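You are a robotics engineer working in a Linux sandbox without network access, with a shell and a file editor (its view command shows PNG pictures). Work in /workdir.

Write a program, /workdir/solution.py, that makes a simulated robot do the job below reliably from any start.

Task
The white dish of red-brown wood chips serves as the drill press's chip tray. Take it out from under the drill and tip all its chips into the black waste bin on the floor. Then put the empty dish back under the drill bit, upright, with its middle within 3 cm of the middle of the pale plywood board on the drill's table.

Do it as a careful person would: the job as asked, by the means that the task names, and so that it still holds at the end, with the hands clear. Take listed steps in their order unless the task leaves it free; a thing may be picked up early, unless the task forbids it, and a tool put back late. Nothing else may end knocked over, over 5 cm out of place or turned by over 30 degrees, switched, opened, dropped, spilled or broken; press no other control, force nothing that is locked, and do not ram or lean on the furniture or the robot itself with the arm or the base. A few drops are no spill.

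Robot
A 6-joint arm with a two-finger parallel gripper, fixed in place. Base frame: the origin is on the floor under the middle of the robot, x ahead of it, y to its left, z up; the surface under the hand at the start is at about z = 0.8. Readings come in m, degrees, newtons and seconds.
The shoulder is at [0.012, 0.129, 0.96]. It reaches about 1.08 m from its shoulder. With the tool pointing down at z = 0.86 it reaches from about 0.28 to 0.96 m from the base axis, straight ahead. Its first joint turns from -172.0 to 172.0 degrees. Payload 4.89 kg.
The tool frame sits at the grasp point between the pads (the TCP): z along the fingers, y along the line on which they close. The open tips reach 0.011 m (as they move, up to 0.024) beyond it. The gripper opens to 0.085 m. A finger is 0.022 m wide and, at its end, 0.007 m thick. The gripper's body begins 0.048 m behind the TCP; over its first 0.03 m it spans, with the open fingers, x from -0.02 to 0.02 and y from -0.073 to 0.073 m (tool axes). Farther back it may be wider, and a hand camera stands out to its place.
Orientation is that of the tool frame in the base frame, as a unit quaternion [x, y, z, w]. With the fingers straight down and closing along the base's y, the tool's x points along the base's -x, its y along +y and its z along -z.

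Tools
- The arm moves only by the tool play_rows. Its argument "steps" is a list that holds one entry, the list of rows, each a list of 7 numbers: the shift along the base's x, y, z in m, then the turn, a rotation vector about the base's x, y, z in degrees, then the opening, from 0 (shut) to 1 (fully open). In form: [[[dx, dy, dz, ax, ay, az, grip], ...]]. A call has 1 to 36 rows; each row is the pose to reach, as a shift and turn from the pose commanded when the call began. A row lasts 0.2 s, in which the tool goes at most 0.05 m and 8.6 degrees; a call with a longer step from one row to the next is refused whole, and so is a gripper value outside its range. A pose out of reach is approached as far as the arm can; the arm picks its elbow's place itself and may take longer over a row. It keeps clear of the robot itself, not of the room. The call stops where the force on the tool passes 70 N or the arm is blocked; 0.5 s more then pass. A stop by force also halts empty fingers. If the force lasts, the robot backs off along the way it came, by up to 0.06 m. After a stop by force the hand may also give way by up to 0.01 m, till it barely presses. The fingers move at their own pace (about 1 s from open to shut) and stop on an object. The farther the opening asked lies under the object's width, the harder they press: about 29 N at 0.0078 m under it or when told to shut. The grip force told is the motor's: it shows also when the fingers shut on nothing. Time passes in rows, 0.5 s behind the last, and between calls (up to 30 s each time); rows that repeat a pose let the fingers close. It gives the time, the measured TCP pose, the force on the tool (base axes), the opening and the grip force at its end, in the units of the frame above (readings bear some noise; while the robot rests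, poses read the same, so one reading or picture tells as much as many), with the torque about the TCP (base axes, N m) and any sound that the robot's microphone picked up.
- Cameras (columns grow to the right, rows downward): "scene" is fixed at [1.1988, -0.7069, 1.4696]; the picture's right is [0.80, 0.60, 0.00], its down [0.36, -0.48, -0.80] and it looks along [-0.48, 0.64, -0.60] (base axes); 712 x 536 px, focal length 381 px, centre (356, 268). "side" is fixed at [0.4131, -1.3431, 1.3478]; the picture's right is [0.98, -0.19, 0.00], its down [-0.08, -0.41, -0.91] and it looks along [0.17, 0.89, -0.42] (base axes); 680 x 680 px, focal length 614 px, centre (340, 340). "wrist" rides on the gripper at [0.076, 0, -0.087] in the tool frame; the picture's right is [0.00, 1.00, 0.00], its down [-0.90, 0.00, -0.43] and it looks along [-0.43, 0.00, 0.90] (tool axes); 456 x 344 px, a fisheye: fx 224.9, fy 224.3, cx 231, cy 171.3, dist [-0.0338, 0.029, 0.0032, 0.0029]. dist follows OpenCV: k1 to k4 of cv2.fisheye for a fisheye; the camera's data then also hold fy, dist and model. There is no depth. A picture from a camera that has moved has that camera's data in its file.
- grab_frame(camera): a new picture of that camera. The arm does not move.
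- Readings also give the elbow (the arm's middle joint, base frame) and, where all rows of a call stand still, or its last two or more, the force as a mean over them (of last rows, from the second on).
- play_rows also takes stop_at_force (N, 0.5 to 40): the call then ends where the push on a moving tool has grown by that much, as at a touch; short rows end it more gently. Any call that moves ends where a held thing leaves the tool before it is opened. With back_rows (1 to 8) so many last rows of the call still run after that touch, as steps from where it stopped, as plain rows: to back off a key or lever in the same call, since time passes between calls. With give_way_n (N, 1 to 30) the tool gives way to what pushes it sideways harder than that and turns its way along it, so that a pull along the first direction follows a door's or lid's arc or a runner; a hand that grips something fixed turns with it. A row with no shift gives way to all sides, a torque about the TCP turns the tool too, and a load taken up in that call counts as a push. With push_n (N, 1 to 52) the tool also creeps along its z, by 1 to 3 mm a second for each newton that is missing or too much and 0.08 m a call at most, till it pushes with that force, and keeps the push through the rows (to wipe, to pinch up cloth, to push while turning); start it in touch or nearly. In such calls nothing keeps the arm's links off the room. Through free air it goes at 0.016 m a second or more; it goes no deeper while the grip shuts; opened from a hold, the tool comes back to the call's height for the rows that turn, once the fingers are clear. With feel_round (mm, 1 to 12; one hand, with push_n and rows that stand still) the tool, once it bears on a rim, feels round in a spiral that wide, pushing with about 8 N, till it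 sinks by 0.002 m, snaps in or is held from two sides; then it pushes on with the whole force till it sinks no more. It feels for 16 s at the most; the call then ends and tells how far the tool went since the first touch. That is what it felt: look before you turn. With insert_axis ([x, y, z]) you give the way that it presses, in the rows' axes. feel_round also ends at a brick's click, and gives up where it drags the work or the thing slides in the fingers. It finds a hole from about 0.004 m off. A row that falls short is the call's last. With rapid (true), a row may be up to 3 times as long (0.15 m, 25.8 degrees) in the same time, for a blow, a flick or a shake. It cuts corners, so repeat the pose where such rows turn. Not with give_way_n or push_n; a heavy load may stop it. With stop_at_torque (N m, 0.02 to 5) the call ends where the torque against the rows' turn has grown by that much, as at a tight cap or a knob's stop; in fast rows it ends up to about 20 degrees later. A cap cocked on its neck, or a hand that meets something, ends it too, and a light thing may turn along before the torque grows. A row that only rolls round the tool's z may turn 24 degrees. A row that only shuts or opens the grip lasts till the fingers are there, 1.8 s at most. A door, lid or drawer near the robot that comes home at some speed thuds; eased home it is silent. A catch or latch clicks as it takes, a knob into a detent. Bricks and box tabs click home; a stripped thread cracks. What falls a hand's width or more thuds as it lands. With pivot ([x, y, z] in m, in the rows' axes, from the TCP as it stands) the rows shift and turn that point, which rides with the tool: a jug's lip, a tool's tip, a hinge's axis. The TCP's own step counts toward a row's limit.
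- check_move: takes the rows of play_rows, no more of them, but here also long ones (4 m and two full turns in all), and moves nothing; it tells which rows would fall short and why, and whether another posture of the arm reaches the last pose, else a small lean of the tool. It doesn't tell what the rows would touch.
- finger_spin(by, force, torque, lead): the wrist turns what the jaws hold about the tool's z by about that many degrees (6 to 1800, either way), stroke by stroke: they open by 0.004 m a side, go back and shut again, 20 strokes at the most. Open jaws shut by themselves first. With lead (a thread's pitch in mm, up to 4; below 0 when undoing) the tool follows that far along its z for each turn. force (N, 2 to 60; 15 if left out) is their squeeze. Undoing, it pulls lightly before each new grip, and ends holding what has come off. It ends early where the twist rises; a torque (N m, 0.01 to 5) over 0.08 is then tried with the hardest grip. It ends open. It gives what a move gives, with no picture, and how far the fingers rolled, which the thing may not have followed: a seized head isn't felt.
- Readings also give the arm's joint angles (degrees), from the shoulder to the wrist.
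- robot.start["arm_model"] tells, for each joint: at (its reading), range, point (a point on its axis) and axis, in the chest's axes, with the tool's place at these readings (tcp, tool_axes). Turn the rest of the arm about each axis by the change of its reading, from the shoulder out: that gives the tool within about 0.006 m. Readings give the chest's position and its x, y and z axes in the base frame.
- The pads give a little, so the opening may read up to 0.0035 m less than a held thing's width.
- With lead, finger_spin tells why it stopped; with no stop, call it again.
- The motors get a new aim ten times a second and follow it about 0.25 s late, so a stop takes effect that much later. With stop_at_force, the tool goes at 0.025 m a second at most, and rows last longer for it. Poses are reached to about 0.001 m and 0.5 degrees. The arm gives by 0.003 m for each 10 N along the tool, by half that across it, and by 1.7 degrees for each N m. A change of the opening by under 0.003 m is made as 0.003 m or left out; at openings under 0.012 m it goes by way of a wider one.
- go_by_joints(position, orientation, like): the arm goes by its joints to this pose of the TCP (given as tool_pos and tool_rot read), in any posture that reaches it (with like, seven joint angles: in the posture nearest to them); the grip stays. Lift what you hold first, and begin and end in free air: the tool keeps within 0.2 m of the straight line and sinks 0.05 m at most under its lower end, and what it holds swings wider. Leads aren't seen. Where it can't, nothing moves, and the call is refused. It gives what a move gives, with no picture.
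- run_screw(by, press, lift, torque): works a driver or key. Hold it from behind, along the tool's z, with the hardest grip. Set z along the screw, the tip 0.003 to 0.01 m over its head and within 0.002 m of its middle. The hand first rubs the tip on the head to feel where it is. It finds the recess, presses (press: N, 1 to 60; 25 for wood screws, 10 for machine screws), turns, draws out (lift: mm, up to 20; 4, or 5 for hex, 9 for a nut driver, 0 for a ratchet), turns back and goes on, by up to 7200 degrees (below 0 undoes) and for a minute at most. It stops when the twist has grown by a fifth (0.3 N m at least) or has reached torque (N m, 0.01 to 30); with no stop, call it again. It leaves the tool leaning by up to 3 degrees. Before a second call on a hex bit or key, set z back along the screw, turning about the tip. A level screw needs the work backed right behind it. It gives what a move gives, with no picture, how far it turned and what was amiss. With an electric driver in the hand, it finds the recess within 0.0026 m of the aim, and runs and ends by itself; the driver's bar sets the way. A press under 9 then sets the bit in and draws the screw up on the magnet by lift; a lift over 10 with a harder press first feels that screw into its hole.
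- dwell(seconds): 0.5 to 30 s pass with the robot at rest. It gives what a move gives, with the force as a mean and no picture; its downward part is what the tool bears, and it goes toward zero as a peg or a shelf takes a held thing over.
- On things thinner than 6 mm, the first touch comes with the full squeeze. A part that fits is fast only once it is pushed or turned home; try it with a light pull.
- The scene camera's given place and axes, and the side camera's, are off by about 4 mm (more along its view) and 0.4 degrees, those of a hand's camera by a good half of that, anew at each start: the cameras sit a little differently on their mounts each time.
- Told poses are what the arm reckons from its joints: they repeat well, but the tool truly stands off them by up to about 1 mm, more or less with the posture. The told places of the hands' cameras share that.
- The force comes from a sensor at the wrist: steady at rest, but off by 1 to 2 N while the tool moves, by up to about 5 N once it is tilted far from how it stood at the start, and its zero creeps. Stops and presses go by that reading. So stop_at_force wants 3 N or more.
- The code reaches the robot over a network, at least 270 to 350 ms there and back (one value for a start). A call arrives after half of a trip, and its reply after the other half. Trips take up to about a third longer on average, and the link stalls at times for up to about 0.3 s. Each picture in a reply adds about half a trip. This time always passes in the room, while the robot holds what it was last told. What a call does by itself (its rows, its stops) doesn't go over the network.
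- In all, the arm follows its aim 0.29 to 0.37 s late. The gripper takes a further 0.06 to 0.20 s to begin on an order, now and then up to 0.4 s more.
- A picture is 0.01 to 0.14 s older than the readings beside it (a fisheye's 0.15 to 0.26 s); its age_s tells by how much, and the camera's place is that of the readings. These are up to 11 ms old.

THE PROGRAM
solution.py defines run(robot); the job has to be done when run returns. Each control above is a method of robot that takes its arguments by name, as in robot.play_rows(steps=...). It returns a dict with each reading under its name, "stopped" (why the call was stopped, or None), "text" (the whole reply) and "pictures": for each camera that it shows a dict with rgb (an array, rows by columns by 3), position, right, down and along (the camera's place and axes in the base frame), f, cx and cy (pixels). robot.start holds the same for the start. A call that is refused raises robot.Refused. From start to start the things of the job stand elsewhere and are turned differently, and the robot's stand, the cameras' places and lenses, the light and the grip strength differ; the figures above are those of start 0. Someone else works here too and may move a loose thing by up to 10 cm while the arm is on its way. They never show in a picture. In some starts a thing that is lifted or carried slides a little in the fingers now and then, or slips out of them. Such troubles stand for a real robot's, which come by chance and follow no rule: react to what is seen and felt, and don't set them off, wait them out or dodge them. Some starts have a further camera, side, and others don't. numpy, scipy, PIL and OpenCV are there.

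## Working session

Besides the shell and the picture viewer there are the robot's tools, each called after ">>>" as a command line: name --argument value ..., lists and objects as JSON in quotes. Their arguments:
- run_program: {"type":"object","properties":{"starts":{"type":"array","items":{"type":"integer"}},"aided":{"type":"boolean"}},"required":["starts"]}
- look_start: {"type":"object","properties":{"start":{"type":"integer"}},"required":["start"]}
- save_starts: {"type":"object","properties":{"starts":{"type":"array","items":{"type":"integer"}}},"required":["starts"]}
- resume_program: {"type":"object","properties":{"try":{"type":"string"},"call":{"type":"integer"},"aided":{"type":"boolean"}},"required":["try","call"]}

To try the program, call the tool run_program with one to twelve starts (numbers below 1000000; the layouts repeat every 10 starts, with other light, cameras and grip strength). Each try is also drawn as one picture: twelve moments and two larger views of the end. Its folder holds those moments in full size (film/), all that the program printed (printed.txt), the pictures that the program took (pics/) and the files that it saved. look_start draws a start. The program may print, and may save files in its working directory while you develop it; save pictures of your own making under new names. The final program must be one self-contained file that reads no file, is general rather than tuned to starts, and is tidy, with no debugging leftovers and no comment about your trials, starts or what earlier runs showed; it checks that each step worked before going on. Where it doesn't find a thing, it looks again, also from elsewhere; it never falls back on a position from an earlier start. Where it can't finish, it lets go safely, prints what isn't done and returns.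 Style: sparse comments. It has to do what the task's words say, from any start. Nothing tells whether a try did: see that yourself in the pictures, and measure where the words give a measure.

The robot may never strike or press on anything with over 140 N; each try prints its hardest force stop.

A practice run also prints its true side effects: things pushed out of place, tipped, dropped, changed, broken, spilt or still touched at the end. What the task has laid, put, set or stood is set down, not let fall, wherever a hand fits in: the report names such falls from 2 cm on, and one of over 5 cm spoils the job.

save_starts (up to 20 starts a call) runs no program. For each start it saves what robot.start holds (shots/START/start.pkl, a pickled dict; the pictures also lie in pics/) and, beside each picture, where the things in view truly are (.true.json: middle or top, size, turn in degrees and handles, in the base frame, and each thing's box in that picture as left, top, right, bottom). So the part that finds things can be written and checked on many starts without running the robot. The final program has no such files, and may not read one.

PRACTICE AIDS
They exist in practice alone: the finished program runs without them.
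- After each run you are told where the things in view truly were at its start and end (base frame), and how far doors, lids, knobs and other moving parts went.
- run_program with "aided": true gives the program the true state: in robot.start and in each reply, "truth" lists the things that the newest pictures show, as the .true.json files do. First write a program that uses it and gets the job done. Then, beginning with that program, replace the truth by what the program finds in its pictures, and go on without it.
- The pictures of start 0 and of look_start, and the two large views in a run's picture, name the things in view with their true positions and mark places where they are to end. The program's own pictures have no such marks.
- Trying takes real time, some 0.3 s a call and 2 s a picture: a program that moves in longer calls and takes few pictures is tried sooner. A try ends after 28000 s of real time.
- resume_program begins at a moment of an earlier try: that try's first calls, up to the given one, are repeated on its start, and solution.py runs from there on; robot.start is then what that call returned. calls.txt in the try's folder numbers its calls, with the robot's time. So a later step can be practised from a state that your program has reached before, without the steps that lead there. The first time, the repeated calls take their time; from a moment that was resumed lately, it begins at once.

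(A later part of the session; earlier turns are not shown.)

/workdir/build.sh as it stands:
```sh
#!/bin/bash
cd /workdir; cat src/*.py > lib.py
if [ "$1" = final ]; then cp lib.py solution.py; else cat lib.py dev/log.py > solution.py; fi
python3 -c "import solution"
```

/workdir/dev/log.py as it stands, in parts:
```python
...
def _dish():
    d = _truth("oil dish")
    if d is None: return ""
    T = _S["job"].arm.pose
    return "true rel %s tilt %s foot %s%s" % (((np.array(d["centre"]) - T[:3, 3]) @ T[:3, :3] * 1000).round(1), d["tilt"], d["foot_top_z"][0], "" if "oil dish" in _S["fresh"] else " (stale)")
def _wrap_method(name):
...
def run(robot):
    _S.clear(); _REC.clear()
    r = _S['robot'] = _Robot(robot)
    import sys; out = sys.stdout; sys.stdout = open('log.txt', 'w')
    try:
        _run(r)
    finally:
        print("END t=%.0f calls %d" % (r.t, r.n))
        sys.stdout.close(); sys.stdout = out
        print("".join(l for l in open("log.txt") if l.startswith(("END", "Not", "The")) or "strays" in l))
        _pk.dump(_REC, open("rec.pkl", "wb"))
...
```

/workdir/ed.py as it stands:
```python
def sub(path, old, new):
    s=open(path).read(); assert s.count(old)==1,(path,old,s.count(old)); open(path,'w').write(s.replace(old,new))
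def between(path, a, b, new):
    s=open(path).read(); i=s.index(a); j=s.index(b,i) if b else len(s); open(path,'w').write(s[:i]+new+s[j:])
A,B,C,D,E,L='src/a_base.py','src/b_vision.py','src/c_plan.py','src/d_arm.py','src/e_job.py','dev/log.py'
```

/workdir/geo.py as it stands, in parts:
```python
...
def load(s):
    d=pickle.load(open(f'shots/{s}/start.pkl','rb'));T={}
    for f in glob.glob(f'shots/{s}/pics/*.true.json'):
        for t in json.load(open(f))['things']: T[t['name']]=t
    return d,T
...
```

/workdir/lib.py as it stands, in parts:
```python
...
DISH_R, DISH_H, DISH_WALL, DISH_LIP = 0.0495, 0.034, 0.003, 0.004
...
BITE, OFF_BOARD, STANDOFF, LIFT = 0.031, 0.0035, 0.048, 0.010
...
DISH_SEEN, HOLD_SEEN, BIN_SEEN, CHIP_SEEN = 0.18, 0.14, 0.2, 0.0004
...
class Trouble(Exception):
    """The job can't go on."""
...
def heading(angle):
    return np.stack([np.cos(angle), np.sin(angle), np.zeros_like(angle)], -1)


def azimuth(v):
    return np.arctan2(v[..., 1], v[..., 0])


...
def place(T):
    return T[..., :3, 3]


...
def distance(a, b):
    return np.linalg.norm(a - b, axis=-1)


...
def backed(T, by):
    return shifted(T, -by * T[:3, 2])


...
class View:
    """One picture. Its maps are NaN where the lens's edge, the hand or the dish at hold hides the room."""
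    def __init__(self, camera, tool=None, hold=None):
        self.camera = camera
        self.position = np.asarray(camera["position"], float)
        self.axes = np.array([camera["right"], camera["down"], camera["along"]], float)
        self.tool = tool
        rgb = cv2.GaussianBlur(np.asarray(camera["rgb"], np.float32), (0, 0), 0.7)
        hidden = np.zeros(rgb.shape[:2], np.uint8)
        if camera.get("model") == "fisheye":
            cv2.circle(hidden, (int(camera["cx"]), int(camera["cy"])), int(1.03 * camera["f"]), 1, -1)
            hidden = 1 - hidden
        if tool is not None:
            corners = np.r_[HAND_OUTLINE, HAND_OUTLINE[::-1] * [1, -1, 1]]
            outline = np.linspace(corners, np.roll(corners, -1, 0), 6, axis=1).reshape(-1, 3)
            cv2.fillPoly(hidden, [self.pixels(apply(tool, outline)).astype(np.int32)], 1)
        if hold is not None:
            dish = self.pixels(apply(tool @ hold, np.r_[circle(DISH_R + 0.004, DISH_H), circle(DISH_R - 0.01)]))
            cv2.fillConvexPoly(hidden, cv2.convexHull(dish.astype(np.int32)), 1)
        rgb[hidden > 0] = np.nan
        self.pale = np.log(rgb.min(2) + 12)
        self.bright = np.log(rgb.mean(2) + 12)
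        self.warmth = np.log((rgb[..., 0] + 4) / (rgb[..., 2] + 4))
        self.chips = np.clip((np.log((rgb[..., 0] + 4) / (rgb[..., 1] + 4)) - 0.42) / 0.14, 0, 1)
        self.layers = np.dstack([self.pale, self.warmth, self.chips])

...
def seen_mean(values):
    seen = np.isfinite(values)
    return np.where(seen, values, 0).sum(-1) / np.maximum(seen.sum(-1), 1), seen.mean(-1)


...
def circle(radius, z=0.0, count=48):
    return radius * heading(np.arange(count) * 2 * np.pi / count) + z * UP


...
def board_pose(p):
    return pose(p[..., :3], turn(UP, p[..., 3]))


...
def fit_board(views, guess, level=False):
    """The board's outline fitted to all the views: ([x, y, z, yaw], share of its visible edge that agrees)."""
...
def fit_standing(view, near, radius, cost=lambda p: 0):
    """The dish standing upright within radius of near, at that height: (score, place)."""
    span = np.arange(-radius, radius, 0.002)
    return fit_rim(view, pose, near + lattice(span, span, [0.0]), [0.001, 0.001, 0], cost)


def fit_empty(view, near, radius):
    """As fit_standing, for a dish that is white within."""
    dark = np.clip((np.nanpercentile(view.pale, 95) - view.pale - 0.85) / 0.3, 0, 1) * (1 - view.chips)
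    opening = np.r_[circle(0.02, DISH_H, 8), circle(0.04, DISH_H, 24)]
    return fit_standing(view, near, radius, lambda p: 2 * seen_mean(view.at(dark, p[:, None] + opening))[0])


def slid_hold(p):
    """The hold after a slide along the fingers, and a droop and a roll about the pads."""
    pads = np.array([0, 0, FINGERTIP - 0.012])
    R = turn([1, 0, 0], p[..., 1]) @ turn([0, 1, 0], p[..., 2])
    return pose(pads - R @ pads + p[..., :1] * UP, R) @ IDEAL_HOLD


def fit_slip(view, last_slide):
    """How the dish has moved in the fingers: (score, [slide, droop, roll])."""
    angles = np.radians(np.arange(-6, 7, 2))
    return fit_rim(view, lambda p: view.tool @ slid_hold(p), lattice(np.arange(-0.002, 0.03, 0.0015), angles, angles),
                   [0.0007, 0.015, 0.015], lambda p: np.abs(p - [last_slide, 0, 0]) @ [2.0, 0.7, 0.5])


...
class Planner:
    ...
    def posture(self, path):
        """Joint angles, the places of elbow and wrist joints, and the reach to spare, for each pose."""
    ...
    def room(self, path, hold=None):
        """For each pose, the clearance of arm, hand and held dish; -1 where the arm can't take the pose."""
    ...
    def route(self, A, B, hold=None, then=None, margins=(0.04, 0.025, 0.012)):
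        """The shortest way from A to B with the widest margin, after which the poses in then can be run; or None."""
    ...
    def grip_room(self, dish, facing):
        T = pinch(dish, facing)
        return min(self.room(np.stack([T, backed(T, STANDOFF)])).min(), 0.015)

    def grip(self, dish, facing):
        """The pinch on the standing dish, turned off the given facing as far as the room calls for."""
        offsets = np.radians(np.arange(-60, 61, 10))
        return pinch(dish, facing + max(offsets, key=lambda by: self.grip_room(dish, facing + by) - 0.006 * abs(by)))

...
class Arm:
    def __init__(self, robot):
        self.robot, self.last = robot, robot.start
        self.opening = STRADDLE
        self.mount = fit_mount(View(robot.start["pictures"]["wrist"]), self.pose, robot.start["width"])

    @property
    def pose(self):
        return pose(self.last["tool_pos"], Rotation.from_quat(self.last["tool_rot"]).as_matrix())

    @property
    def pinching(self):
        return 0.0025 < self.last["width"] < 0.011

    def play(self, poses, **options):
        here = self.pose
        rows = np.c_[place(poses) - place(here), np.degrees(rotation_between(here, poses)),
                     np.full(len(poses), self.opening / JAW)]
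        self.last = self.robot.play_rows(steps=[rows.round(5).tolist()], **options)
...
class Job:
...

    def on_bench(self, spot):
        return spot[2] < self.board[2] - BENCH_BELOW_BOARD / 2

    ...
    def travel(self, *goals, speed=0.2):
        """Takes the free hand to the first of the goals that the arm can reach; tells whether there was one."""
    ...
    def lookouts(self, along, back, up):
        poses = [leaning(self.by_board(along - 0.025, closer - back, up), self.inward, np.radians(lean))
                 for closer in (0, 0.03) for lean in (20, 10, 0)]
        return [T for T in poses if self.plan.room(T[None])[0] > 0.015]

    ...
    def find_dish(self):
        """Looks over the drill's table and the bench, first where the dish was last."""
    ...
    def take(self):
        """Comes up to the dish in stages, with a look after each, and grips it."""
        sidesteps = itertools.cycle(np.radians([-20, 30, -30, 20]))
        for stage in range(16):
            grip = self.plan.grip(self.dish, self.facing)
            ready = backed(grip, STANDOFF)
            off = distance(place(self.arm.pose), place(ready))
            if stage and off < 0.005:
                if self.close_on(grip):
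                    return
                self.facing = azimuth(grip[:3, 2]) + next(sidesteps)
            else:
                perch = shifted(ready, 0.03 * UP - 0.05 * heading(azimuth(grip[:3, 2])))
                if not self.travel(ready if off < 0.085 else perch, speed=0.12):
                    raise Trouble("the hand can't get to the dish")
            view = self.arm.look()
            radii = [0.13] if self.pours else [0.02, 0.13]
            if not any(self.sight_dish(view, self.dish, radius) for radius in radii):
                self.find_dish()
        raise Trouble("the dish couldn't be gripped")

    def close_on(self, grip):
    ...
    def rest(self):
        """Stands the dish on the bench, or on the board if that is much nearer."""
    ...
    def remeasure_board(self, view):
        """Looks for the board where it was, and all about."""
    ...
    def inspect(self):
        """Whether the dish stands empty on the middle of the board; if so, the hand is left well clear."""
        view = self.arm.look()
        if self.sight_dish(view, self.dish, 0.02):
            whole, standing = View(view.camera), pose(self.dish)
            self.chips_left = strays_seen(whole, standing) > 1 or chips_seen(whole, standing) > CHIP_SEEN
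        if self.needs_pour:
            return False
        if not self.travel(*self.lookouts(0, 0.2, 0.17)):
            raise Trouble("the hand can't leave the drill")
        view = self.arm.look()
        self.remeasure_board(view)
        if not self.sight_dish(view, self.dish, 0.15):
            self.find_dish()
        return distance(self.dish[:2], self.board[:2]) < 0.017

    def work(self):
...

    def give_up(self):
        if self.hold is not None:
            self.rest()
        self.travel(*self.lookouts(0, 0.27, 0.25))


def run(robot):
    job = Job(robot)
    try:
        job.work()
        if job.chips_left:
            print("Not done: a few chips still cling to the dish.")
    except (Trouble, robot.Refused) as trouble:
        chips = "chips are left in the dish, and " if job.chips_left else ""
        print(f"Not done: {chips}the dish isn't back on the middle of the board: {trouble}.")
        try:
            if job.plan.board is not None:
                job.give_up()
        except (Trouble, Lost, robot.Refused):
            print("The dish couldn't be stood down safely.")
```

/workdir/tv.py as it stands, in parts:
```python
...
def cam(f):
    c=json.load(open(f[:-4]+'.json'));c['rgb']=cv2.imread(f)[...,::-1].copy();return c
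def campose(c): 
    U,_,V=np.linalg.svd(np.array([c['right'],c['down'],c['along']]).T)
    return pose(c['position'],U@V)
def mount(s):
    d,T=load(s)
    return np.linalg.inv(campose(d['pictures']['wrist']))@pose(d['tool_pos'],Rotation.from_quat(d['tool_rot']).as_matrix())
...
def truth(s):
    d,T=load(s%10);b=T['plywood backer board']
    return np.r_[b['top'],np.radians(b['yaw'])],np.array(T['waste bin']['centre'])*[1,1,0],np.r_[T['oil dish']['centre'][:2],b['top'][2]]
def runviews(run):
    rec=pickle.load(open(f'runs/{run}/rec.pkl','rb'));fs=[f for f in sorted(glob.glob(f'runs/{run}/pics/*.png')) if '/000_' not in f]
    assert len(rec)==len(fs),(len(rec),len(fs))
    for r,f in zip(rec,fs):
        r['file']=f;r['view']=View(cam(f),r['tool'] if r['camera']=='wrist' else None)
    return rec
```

View /workdir/pics/z.png

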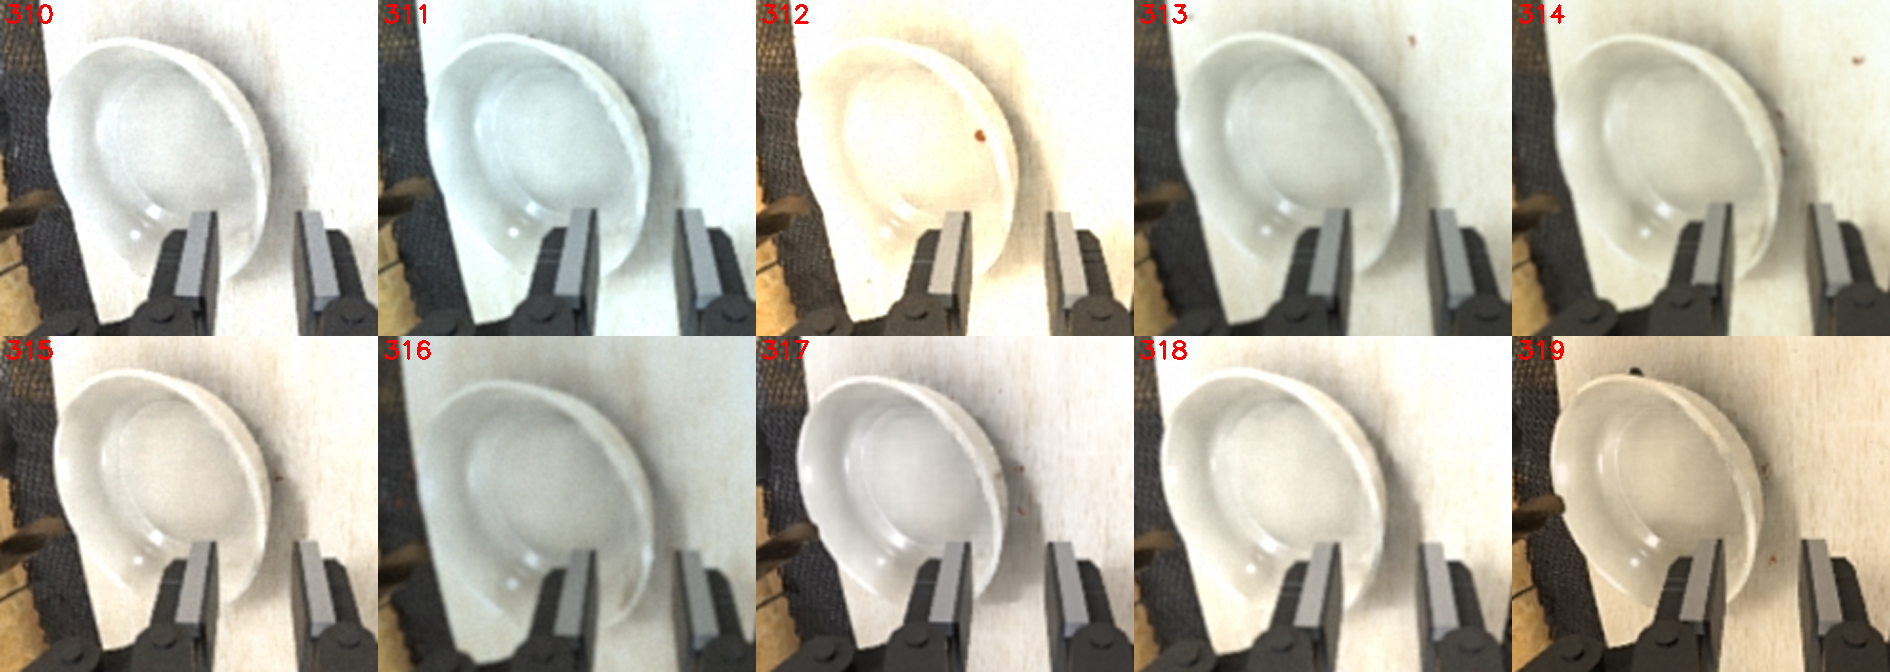

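View /workdir/pics/y.png

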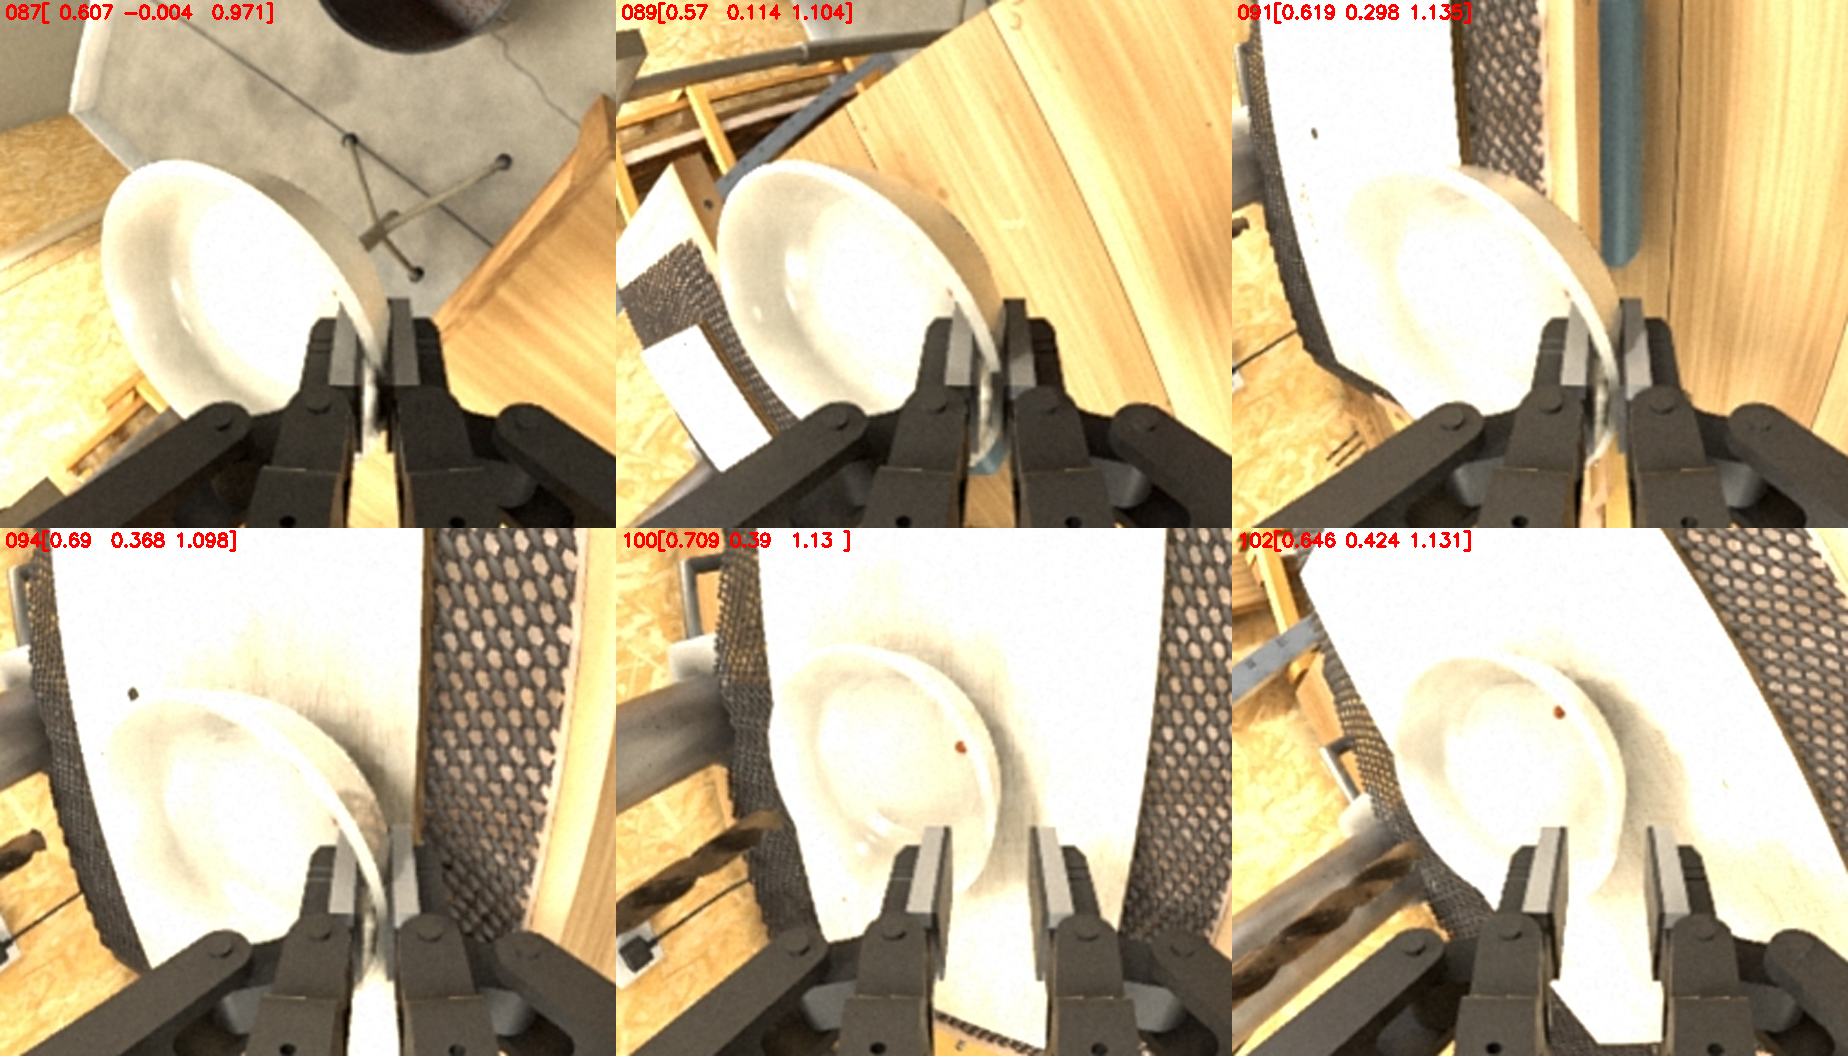

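```bash
cd /workdir && cat > t21.py <<'E'
from tv import *
import sys
run='runs/036_start312'
d,T=load(2)
# tool pose from the camera pose: the told mount
c0=cam(run+'/pics/000_wrist.png')
print({k:v for k,v in c0.items() if k!='rgb'})
E
python3 t21.py; ls shots | tr '\n' ' '
```

```text
{'position': [0.3682, 0.1045, 1.2831], 'right': [-0.0012, 1.0, -0.0004], 'down': [0.9026, 0.0013, 0.4303], 'along': [0.4303, 0.0002, -0.9026], 'f': 224.9, 'cx': 231.0, 'cy': 171.3, 'fy': 224.3, 'dist': [-0.0338, 0.029, 0.0032, 0.0029], 'model': 'fisheye', 'age_s': 0.183}
0 1 10 11 12 13 14 15 16 17 18 19 2 3 4 5 6 7 8 9 
```

>>> save_starts --starts '[312,317,319]'

```text
shots/312: start.pkl, pics/000_scene.true.json, pics/000_wrist.true.json, pics/000_side.true.json
shots/317: start.pkl, pics/000_scene.true.json, pics/000_wrist.true.json, pics/000_side.true.json
shots/319: start.pkl, pics/000_scene.true.json, pics/000_wrist.true.json, pics/000_side.true.json
```

```bash
cd /workdir && cat > t21.py <<'E'
from tv import *
import sys
class R: pass
def setup(s):
    d,T=load(s);r=R();r.start=d;j=Job(r);M=mount(s)
    def view(f):
        c=cam(f);tool=campose(c)@M
        return View({**c,'position':c['position']+tool[:3,:3]@j.arm.mount},tool)
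    return j,view
if __name__=='__main__':
  j,view=setup(312);run='runs/036_start312';k=j.plan
  fs=sorted(glob.glob(run+'/pics/*wrist.png'));tb,tn,td=truth(2)
  print('mount',j.arm.mount)
  b,a=fit_board([view(fs[1]),view(fs[2])],tb);print(b-tb,a)
  b,a=fit_board([view(fs[-4])],b,level=True);print(b-tb,a)
  k.board=board_pose(b);k.bin=tn
  at=np.r_[.731,.515,b[2]]
  for f,rad in((fs[-2],.02),(fs[-1],.13),(fs[-1],.02)):
    v=view(f);sc,p=fit_empty(v,at,rad);print(f,sc,p-at)
  for dish in (at,fit_empty(view(fs[-1]),at,.13)[1]):
   for fac in (-45,45):
    g=k.grip(dish,azimuth(k.board[:3,1])+np.radians(fac));ready=backed(g,STANDOFF)
    print(fac,np.degrees(azimuth(g[:3,2])),k.room(np.stack([g,ready,v.tool])),distance(place(ready),place(v.tool)),k.route(v.tool,ready) is not None)
E
python3 t21.py
```

```text
mount [ 0.0025  0.0003 -0.0027]
[ 0.0026  0.0012 -0.0017 -0.0025] 1.0
[ 0.0029  0.0021 -0.0017 -0.0079] 0.896551724137931
runs/036_start312/pics/100_wrist.png 0.41876906156539917 [ 0.0012 -0.0002  0.    ]
runs/036_start312/pics/102_wrist.png 0.37856927514076233 [ 0.0015 -0.001   0.    ]
runs/036_start312/pics/102_wrist.png 0.37856927514076233 [ 0.0015 -0.001   0.    ]
-45 9.547253636289888 [0.0203 0.0238 0.0216] 0.0030218150345279206 True
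45 69.5472536362899 [0.0203 0.0163 0.0216] 0.06326446188143159 True
-45 9.547253636289888 [0.0203 0.0233 0.0216] 0.0016945333604903446 True
45 69.5472536362899 [0.0203 0.016  0.0216] 0.06497433804464413 True
```

```bash
cd /workdir && cat > t22.py <<'E'
from t21 import *
j,view=setup(312);run='runs/036_start312';k=j.plan
fs=sorted(glob.glob(run+'/pics/*wrist.png'));tb,tn,td=truth(2)
b,a=fit_board([view(fs[1]),view(fs[2])],tb);k.board=board_pose(b);k.bin=tn
v0,v=view(fs[-2]),view(fs[-1]);at=np.r_[.731,.515,b[2]]
for w in (v0,v):
    q,jj,sp=k.posture(w.tool[None]);print(np.degrees(q),sp,np.degrees(azimuth(w.tool[:3,2])),place(w.tool))
f0=azimuth(v0.tool[:3,2])
dish=fit_empty(v,at,.13)[1]
for fac in (-45,45):
  print(fac,[round(k.grip_room(dish,f0+np.radians(fac+o)),4) for o in range(-60,61,10)])
  g=k.grip(dish,f0+np.radians(fac));ready=backed(g,STANDOFF)
  print(np.degrees(azimuth(g[:3,2])),k.posture(np.stack([g,ready]))[2],distance(place(ready),place(v.tool)),k.route(v.tool,ready) is not None)
E
python3 t22.py; cat runs/036_start312/printed.txt
```

```text
[[  24.5841   27.6672   78.0267  129.2679   81.9359 -108.318 ]] [0.1819] 44.09140233565499 [0.6832 0.4699 1.0507]
[[ 32.7866  30.9742  72.731  126.8747  99.6344 -69.0011]] [0.1588] 9.448866234467747 [0.6696 0.5039 1.0514]
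-45 [np.float64(-1.0), np.float64(-1.0), np.float64(-0.0084), np.float64(-0.0013), np.float64(0.0091), np.float64(0.0067), np.float64(0.0104), 0.015, 0.015, 0.015, 0.015, 0.015, 0.015]
9.091402335654987 [0.1605 0.1598] 0.0016163556058976097 True
45 [0.015, 0.015, 0.015, 0.015, 0.015, np.float64(-0.0), np.float64(-0.0073), np.float64(-1.0), np.float64(-1.0), np.float64(-0.0376), np.float64(-1.0), np.float64(-1.0), np.float64(-1.0)]
69.09140233565498 [0.1556 0.1533] 0.064530464551831 True
Not done: chips are left in the dish, and the dish isn't back on the middle of the board: the hand can't get to the dish.
```

```bash
cd /workdir && cat >> t22.py <<'E'
rng=np.random.default_rng(0)
for i in range(8):
    near=at+np.r_[rng.uniform(-.002,.002,2),rng.uniform(-.0005,.0005)]
    sc,p=fit_empty(v,near,.13);g=k.grip(p,f0-np.radians(45));ready=backed(g,STANDOFF)
    print(round(sc,2),p-at,np.degrees(azimuth(g[:3,2])).round(),distance(place(ready),place(v.tool)).round(4),k.route(v.tool,ready) is not None)
# routes between near poses
bad=0
for i in range(200):
    g=k.grip(at+np.r_[rng.uniform(-.01,.01,2),0],f0-np.radians(45));ready=backed(g,STANDOFF)
    if k.route(v.tool,ready) is None: bad+=1;print('none',np.degrees(azimuth(g[:3,2])),k.room(np.stack([v.tool,ready])))
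print(bad)
E
python3 t22.py | tail -20
```

```text
[[  24.5841   27.6672   78.0267  129.2679   81.9359 -108.318 ]] [0.1819] 44.09140233565499 [0.6832 0.4699 1.0507]
[[ 32.7866  30.9742  72.731  126.8747  99.6344 -69.0011]] [0.1588] 9.448866234467747 [0.6696 0.5039 1.0514]
-45 [np.float64(-1.0), np.float64(-1.0), np.float64(-0.0084), np.float64(-0.0013), np.float64(0.0091), np.float64(0.0067), np.float64(0.0104), 0.015, 0.015, 0.015, 0.015, 0.015, 0.015]
9.091402335654987 [0.1605 0.1598] 0.0016163556058976097 True
45 [0.015, 0.015, 0.015, 0.015, 0.015, np.float64(-0.0), np.float64(-0.0073), np.float64(-1.0), np.float64(-1.0), np.float64(-0.0376), np.float64(-1.0), np.float64(-1.0), np.float64(-1.0)]
69.09140233565498 [0.1556 0.1533] 0.064530464551831 True
0.37 [ 0.0018 -0.0007 -0.0005] 9.0 0.0014 True
0.39 [ 0.0011 -0.001   0.0004] 9.0 0.0021 True
0.4 [0.1317 0.0634 0.    ] 9.0 0.1437 False
0.39 [ 0.1317  0.064  -0.0005] 9.0 0.144 False
0.4 [0.1314 0.0634 0.0002] 9.0 0.1435 False
0.38 [ 0.0015 -0.001   0.    ] 9.0 0.0017 True
0.37 [ 0.0019 -0.0006 -0.0005] 9.0 0.0013 True
0.38 [ 0.0015 -0.0011  0.0001] 9.0 0.0016 True
0
```

```bash
cd /workdir && cat > t23.py <<'E'
from t21 import *
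from multiprocessing import Pool
def one(run):
    s=int(run.split('start')[1]);j,view=setup(s if s in(312,317,319) else s%10)
    fs=sorted(glob.glob(run+'/pics/*wrist.png'));tb,tn,td=truth(s)
    # mount from this run's own first picture
    d,T=load(s%10);c0=cam(fs[0]);out=[]
    for f in fs[-2:]:
        v=view(f);mid=tb[:3]
        sc,p=fit_empty(v,mid,.025)
        dark = np.clip((np.nanpercentile(v.pale, 95) - v.pale - 0.85) / 0.3, 0, 1) * (1 - v.chips)
        opening = np.r_[circle(0.02, DISH_H, 8), circle(0.04, DISH_H, 24)]
        fs_,fp=fit_standing(v,mid,.15,lambda q:2*seen_mean(v.at(dark,q[:,None]+opening))[0]+(distance(q,p)<.025))
        loc=[fit_empty(v,p+r*heading(np.float64(a)),.02)[0] for r in(.05,.09) for a in np.arange(6)]
        out.append('true %.2f false %.2f at %s local max %.2f med %.2f'%(sc,fs_,((fp-mid)@board_pose(tb)[:3,:3])[:2].round(2),max(loc),np.median(loc)))
    return run[5:]+'  '+' | '.join(out)
with Pool(4) as P:
    for l in P.imap(one,sorted(glob.glob('runs/036*')+glob.glob('runs/029*'))): print(l,flush=True)
E
nproc; OMP_NUM_THREADS=1 python3 t23.py
```

```text
2
029_start200  true 0.39 false 0.32 at [0.09 0.12] local max 0.24 med 0.09 | true 0.62 false 0.40 at [0.07 0.12] local max 0.37 med 0.20
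029_start201  true 0.45 false 0.21 at [ 0.07 -0.03] local max 0.21 med 0.09 | true 0.64 false 0.41 at [ 0.   -0.02] local max 0.41 med 0.23
029_start202  true 0.43 false 0.25 at [ 0.06 -0.06] local max 0.23 med 0.10 | true 0.69 false 0.43 at [-0.01 -0.02] local max 0.41 med 0.23
029_start203  true 0.40 false 0.23 at [0.03 0.  ] local max 0.21 med 0.09 | true 0.57 false 0.42 at [-0.01 -0.02] local max 0.39 med 0.21
029_start204  true 0.44 false 0.23 at [ 0.08 -0.05] local max 0.23 med 0.09 | true 0.71 false 0.43 at [-0.01 -0.03] local max 0.40 med 0.24
029_start205  true 0.43 false 0.23 at [ 0.04 -0.01] local max 0.23 med 0.10 | true 0.58 false 0.42 at [-0.   -0.03] local max 0.39 med 0.23
029_start206  true 0.38 false 0.23 at [0.04 0.  ] local max 0.22 med 0.09 | true 0.68 false 0.41 at [-0.   -0.02] local max 0.40 med 0.23
029_start207  true 0.46 false 0.23 at [ 0.08 -0.05] local max 0.23 med 0.09 | true 0.63 false 0.42 at [-0.01 -0.03] local max 0.39 med 0.23
029_start208  true 0.48 false 0.22 at [ 0.07 -0.04] local max 0.22 med 0.09 | true 0.72 false 0.45 at [-0.01 -0.02] local max 0.44 med 0.24
029_start209  true 0.41 false 0.24 at [0.09 0.12] local max 0.23 med 0.12 | true 0.60 false 0.43 at [-0.01 -0.02] local max 0.40 med 0.24
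036_start310  true 0.39 false 0.31 at [0.09 0.11] local max 0.21 med 0.10 | true 0.49 false 0.45 at [0.08 0.12] local max 0.34 med 0.18
036_start311  true 0.39 false 0.38 at [0.08 0.15] local max 0.20 med 0.09 | true 0.63 false 0.39 at [0.07 0.13] local max 0.38 med 0.21
036_start312  true 0.44 false 0.32 at [0.09 0.12] local max 0.21 med 0.11 | true 0.40 false 0.42 at [0.05 0.14] local max 0.28 med 0.18
036_start313  true 0.38 false 0.22 at [0.07 0.13] local max 0.18 med 0.09 | true 0.55 false 0.40 at [-0.01 -0.02] local max 0.38 med 0.21
036_start314  true 0.37 false 0.19 at [ 0.03 -0.01] local max 0.20 med 0.09 | true 0.61 false 0.39 at [-0.01 -0.03] local max 0.38 med 0.23
036_start315  true 0.45 false 0.21 at [ 0.03 -0.  ] local max 0.20 med 0.10 | true 0.66 false 0.42 at [-0.01 -0.02] local max 0.39 med 0.23
036_start316  true 0.30 false 0.20 at [0.07 0.13] local max 0.18 med 0.12 | true 0.50 false 0.39 at [0.08 0.13] local max 0.34 med 0.22
036_start317  true 0.51 false 0.23 at [0.03 0.  ] local max 0.23 med 0.08 | true 0.61 false 0.43 at [-0.01 -0.02] local max 0.40 med 0.18
036_start318  true 0.43 false 0.25 at [0.09 0.12] local max 0.20 med 0.10 | true 0.62 false 0.45 at [-0.01 -0.02] local max 0.42 med 0.23
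036_start319  true 0.49 false 0.27 at [0.09 0.12] local max 0.24 med 0.09 | true 0.73 false 0.42 at [-0.02 -0.02] local max 0.39 med 0.22
```

```bash
cd /workdir && cat > t24.py <<'E'
from t21 import *
for s,end in ((317,[.698,.487]),(319,[.761,.494])):
    j,view=setup(s);run=f'runs/036_start{s}';k=j.plan
    fs=sorted(glob.glob(run+'/pics/*wrist.png'));tb,tn,td=truth(s)
    print(s,'mount',j.arm.mount*1000)
    b,a=fit_board([view(fs[1]),view(fs[2])],tb);print('first',(b-tb)*1000,a);j.board=b;j.plan.board=board_pose(b)
    v=view(fs[-4]);sc,slip=fit_slip(v,0.);print('slip',sc,slip)
    j.remeasure_board(View(v.camera,v.tool,slid_hold(slip)));print('re',(j.board-tb)*1000)
    v=view(fs[-3]);sc,slip=fit_slip(v,slip[0]);print('slip',sc,slip)
    for f in fs[-2:]:
        sc,p=fit_empty(view(f),np.r_[end,b[2]],.02);print('dish err',(p[:2]-end)*1000,sc)
    j.remeasure_board(view(fs[-1]));print('last',(j.board-tb)*1000, 'true off',(end-tb[:2])*1000)
E
python3 t24.py
```

```text
317 mount [ 0.375 -0.25  -3.25 ]
first [ 3.264   2.9524 -0.7473 -7.179 ] 0.8802395209580839
slip 0.232411470246315 [-0.0016  0.      0.    ]
re [ 4.1164  3.1772 -0.7473 -8.7886]
slip 0.29171180572509764 [-0.0018  0.      0.    ]
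dish err [1.75 1.5 ] 0.5018531680107117
dish err [1.   0.25] 0.6117631196975708
last [ 2.2113  2.145  -0.7473 -5.5401] true off [8. 9.]
319 mount [-1.25  1.   -1.75]
first [ 2.4531  2.3179 -1.4734 -5.6146] 1.0
slip 0.27405974292755125 [-0.0005  0.     -0.0037]
re [ -2.9379  10.4448  -1.4734 -10.653 ]
slip 0.2471799205303192 [-0.0004  0.      0.    ]
dish err [1.75 1.75] 0.4699258506298065
dish err [0.75 1.  ] 0.7319636344909668
last [ 4.2105  4.1012 -1.4734 -4.0502] true off [ 0. 16.]
```

```bash
cd /workdir && python3 - <<'E'
from ed import *
sub(B,'''    """As fit_standing, for a dish that is white within."""''','''    """As fit_standing, for a dish that is white within. It shows less clearly, so nearer places are favoured."""''')
sub(B,"    return fit_standing(view, near, radius, lambda p: 2 * seen_mean(view.at(dark, p[:, None] + opening))[0])",
"""    return fit_standing(view, near, radius,
                        lambda p: 2 * seen_mean(view.at(dark, p[:, None] + opening))[0] + distance(p, near))""")
sub(E,'''                    raise Trouble("the hand can't get to the dish")
''','''                    self.find_dish()
                    continue
''')
sub(E,"    def on_bench(self, spot):","""    @property
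    def dish_is_home(self):
        return self.hold is None and self.dish is not None and distance(self.dish, self.board[:3]) < 0.017

    def on_bench(self, spot):""")
sub(E,"        return distance(self.dish[:2], self.board[:2]) < 0.017\n","        return self.dish_is_home\n")
between(E,"    def give_up(self):",None,'''    def give_up(self):
        if self.hold is not None:
            self.rest()
        if self.plan.board is not None:
            self.travel(*self.lookouts(0, 0.27, 0.25))


def run(robot):
    job = Job(robot)
    try:
        job.work()
    except (Trouble, robot.Refused) as trouble:
        print(f"Giving up: {trouble}.")
        try:
            job.give_up()
        except (Trouble, Lost, robot.Refused):
            print("The dish couldn't be stood down safely.")
    if job.chips_left:
        print("Not done: chips are left in the dish.")
    if not job.dish_is_home:
        print("Not done: the dish isn't on the middle of the board.")
''')
sub(L,'("END", "Not", "The")','("END", "Not", "The", "Giv")')
E
./build.sh final; awk 'length>120' lib.py; python3 t22.py | tail -9; grep -n "def take" -A22 lib.py
```

```text
0.37 [ 0.0018 -0.0007 -0.0005] 9.0 0.0014 True
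0.38 [ 0.0011 -0.001   0.0004] 9.0 0.0021 True
0.38 [ 0.0014 -0.0008  0.    ] 9.0 0.0017 True
0.36 [ 0.002  -0.0007 -0.0005] 9.0 0.0012 True
0.38 [ 0.0014 -0.0011  0.0002] 9.0 0.0017 True
0.38 [ 0.0015 -0.001   0.    ] 9.0 0.0017 True
0.36 [ 0.0019 -0.0006 -0.0005] 9.0 0.0013 True
0.38 [ 0.0015 -0.0011  0.0001] 9.0 0.0016 True
0
786:    def take(self):
787-        """Comes up to the dish in stages, with a look after each, and grips it."""
788-        sidesteps = itertools.cycle(np.radians([-20, 30, -30, 20]))
789-        for stage in range(16):
790-            grip = self.plan.grip(self.dish, self.facing)
791-            ready = backed(grip, STANDOFF)
792-            off = distance(place(self.arm.pose), place(ready))
793-            if stage and off < 0.005:
794-                if self.close_on(grip):
795-                    return
796-                self.facing = azimuth(grip[:3, 2]) + next(sidesteps)
797-            else:
798-                perch = shifted(ready, 0.03 * UP - 0.05 * heading(azimuth(grip[:3, 2])))
799-                if not self.travel(ready if off < 0.085 else perch, speed=0.12):
800-                    self.find_dish()
801-                    continue
802-            view = self.arm.look()
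803-            radii = [0.13] if self.pours else [0.02, 0.13]
804-            if not any(self.sight_dish(view, self.dish, radius) for radius in radii):
805-                self.find_dish()
806-        raise Trouble("the dish couldn't be gripped")
807-
808-    def close_on(self, grip):
```

```bash
cd /workdir && cat > t25.py <<'E'
from t21 import *
from multiprocessing import Pool
def trial(v,p):
    bad=[]
    for r in(.05,.1):
        for a in np.arange(4)*1.57+.4:
            sc,q=fit_empty(v,p+r*heading(np.float64(a)),.13)
            if distance(q,p)>.006 or sc<DISH_SEEN: bad.append((r,round(sc,2),round(distance(q,p),3)))
    return bad
def one(run):
    s=int(run.split('start')[1]);j,view=setup(s if s in(312,317,319) else s%10)
    fs=sorted(glob.glob(run+'/pics/*wrist.png'));tb,tn,td=truth(s);out=[]
    if '036' in run:
        v=view(fs[-2]);sc,p=fit_empty(v,tb[:3],.025);out.append(('board',trial(v,p)))
    else:
        for r in [r for r in runviews(run[5:]) if r['tag']=='take' and r['emptied'] and 'oil dish' in r['truth']][:2]:
            t=r['truth']['oil dish'];v=r['view'];sc,p=fit_empty(v,np.r_[t['centre'][:2],t['foot_top_z'][0]],.01);out.append((p[2],trial(v,p)))
    return run[5:],out
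with Pool(2) as P:
    for l in P.imap(one,sorted(glob.glob('runs/036*')+glob.glob('runs/035*'))): print(str(l).replace('np.float64','').replace('np.float32',''),flush=True)
E
OMP_NUM_THREADS=1 python3 t25.py
```

```text
('035_start101', [((0.8), []), ((0.8), [])])
('035_start201', [((0.8), [])])
('035_start204', [((0.8), [])])
('035_start208', [((0.8), []), ((0.982), [])])
('036_start310', [('board', [(0.1, (0.32), (0.169))])])
('036_start311', [('board', [])])
('036_start312', [('board', [(0.1, (0.34), (0.168))])])
('036_start313', [('board', [])])
('036_start314', [('board', [])])
('036_start315', [('board', [])])
('036_start316', [('board', [(0.1, (0.26), (0.17))])])
('036_start317', [('board', [])])
('036_start318', [('board', [])])
('036_start319', [('board', [])])
```

```bash
cd /workdir && ./build.sh final && cp solution.py solution_v4.py
```

```text
(no output)
```

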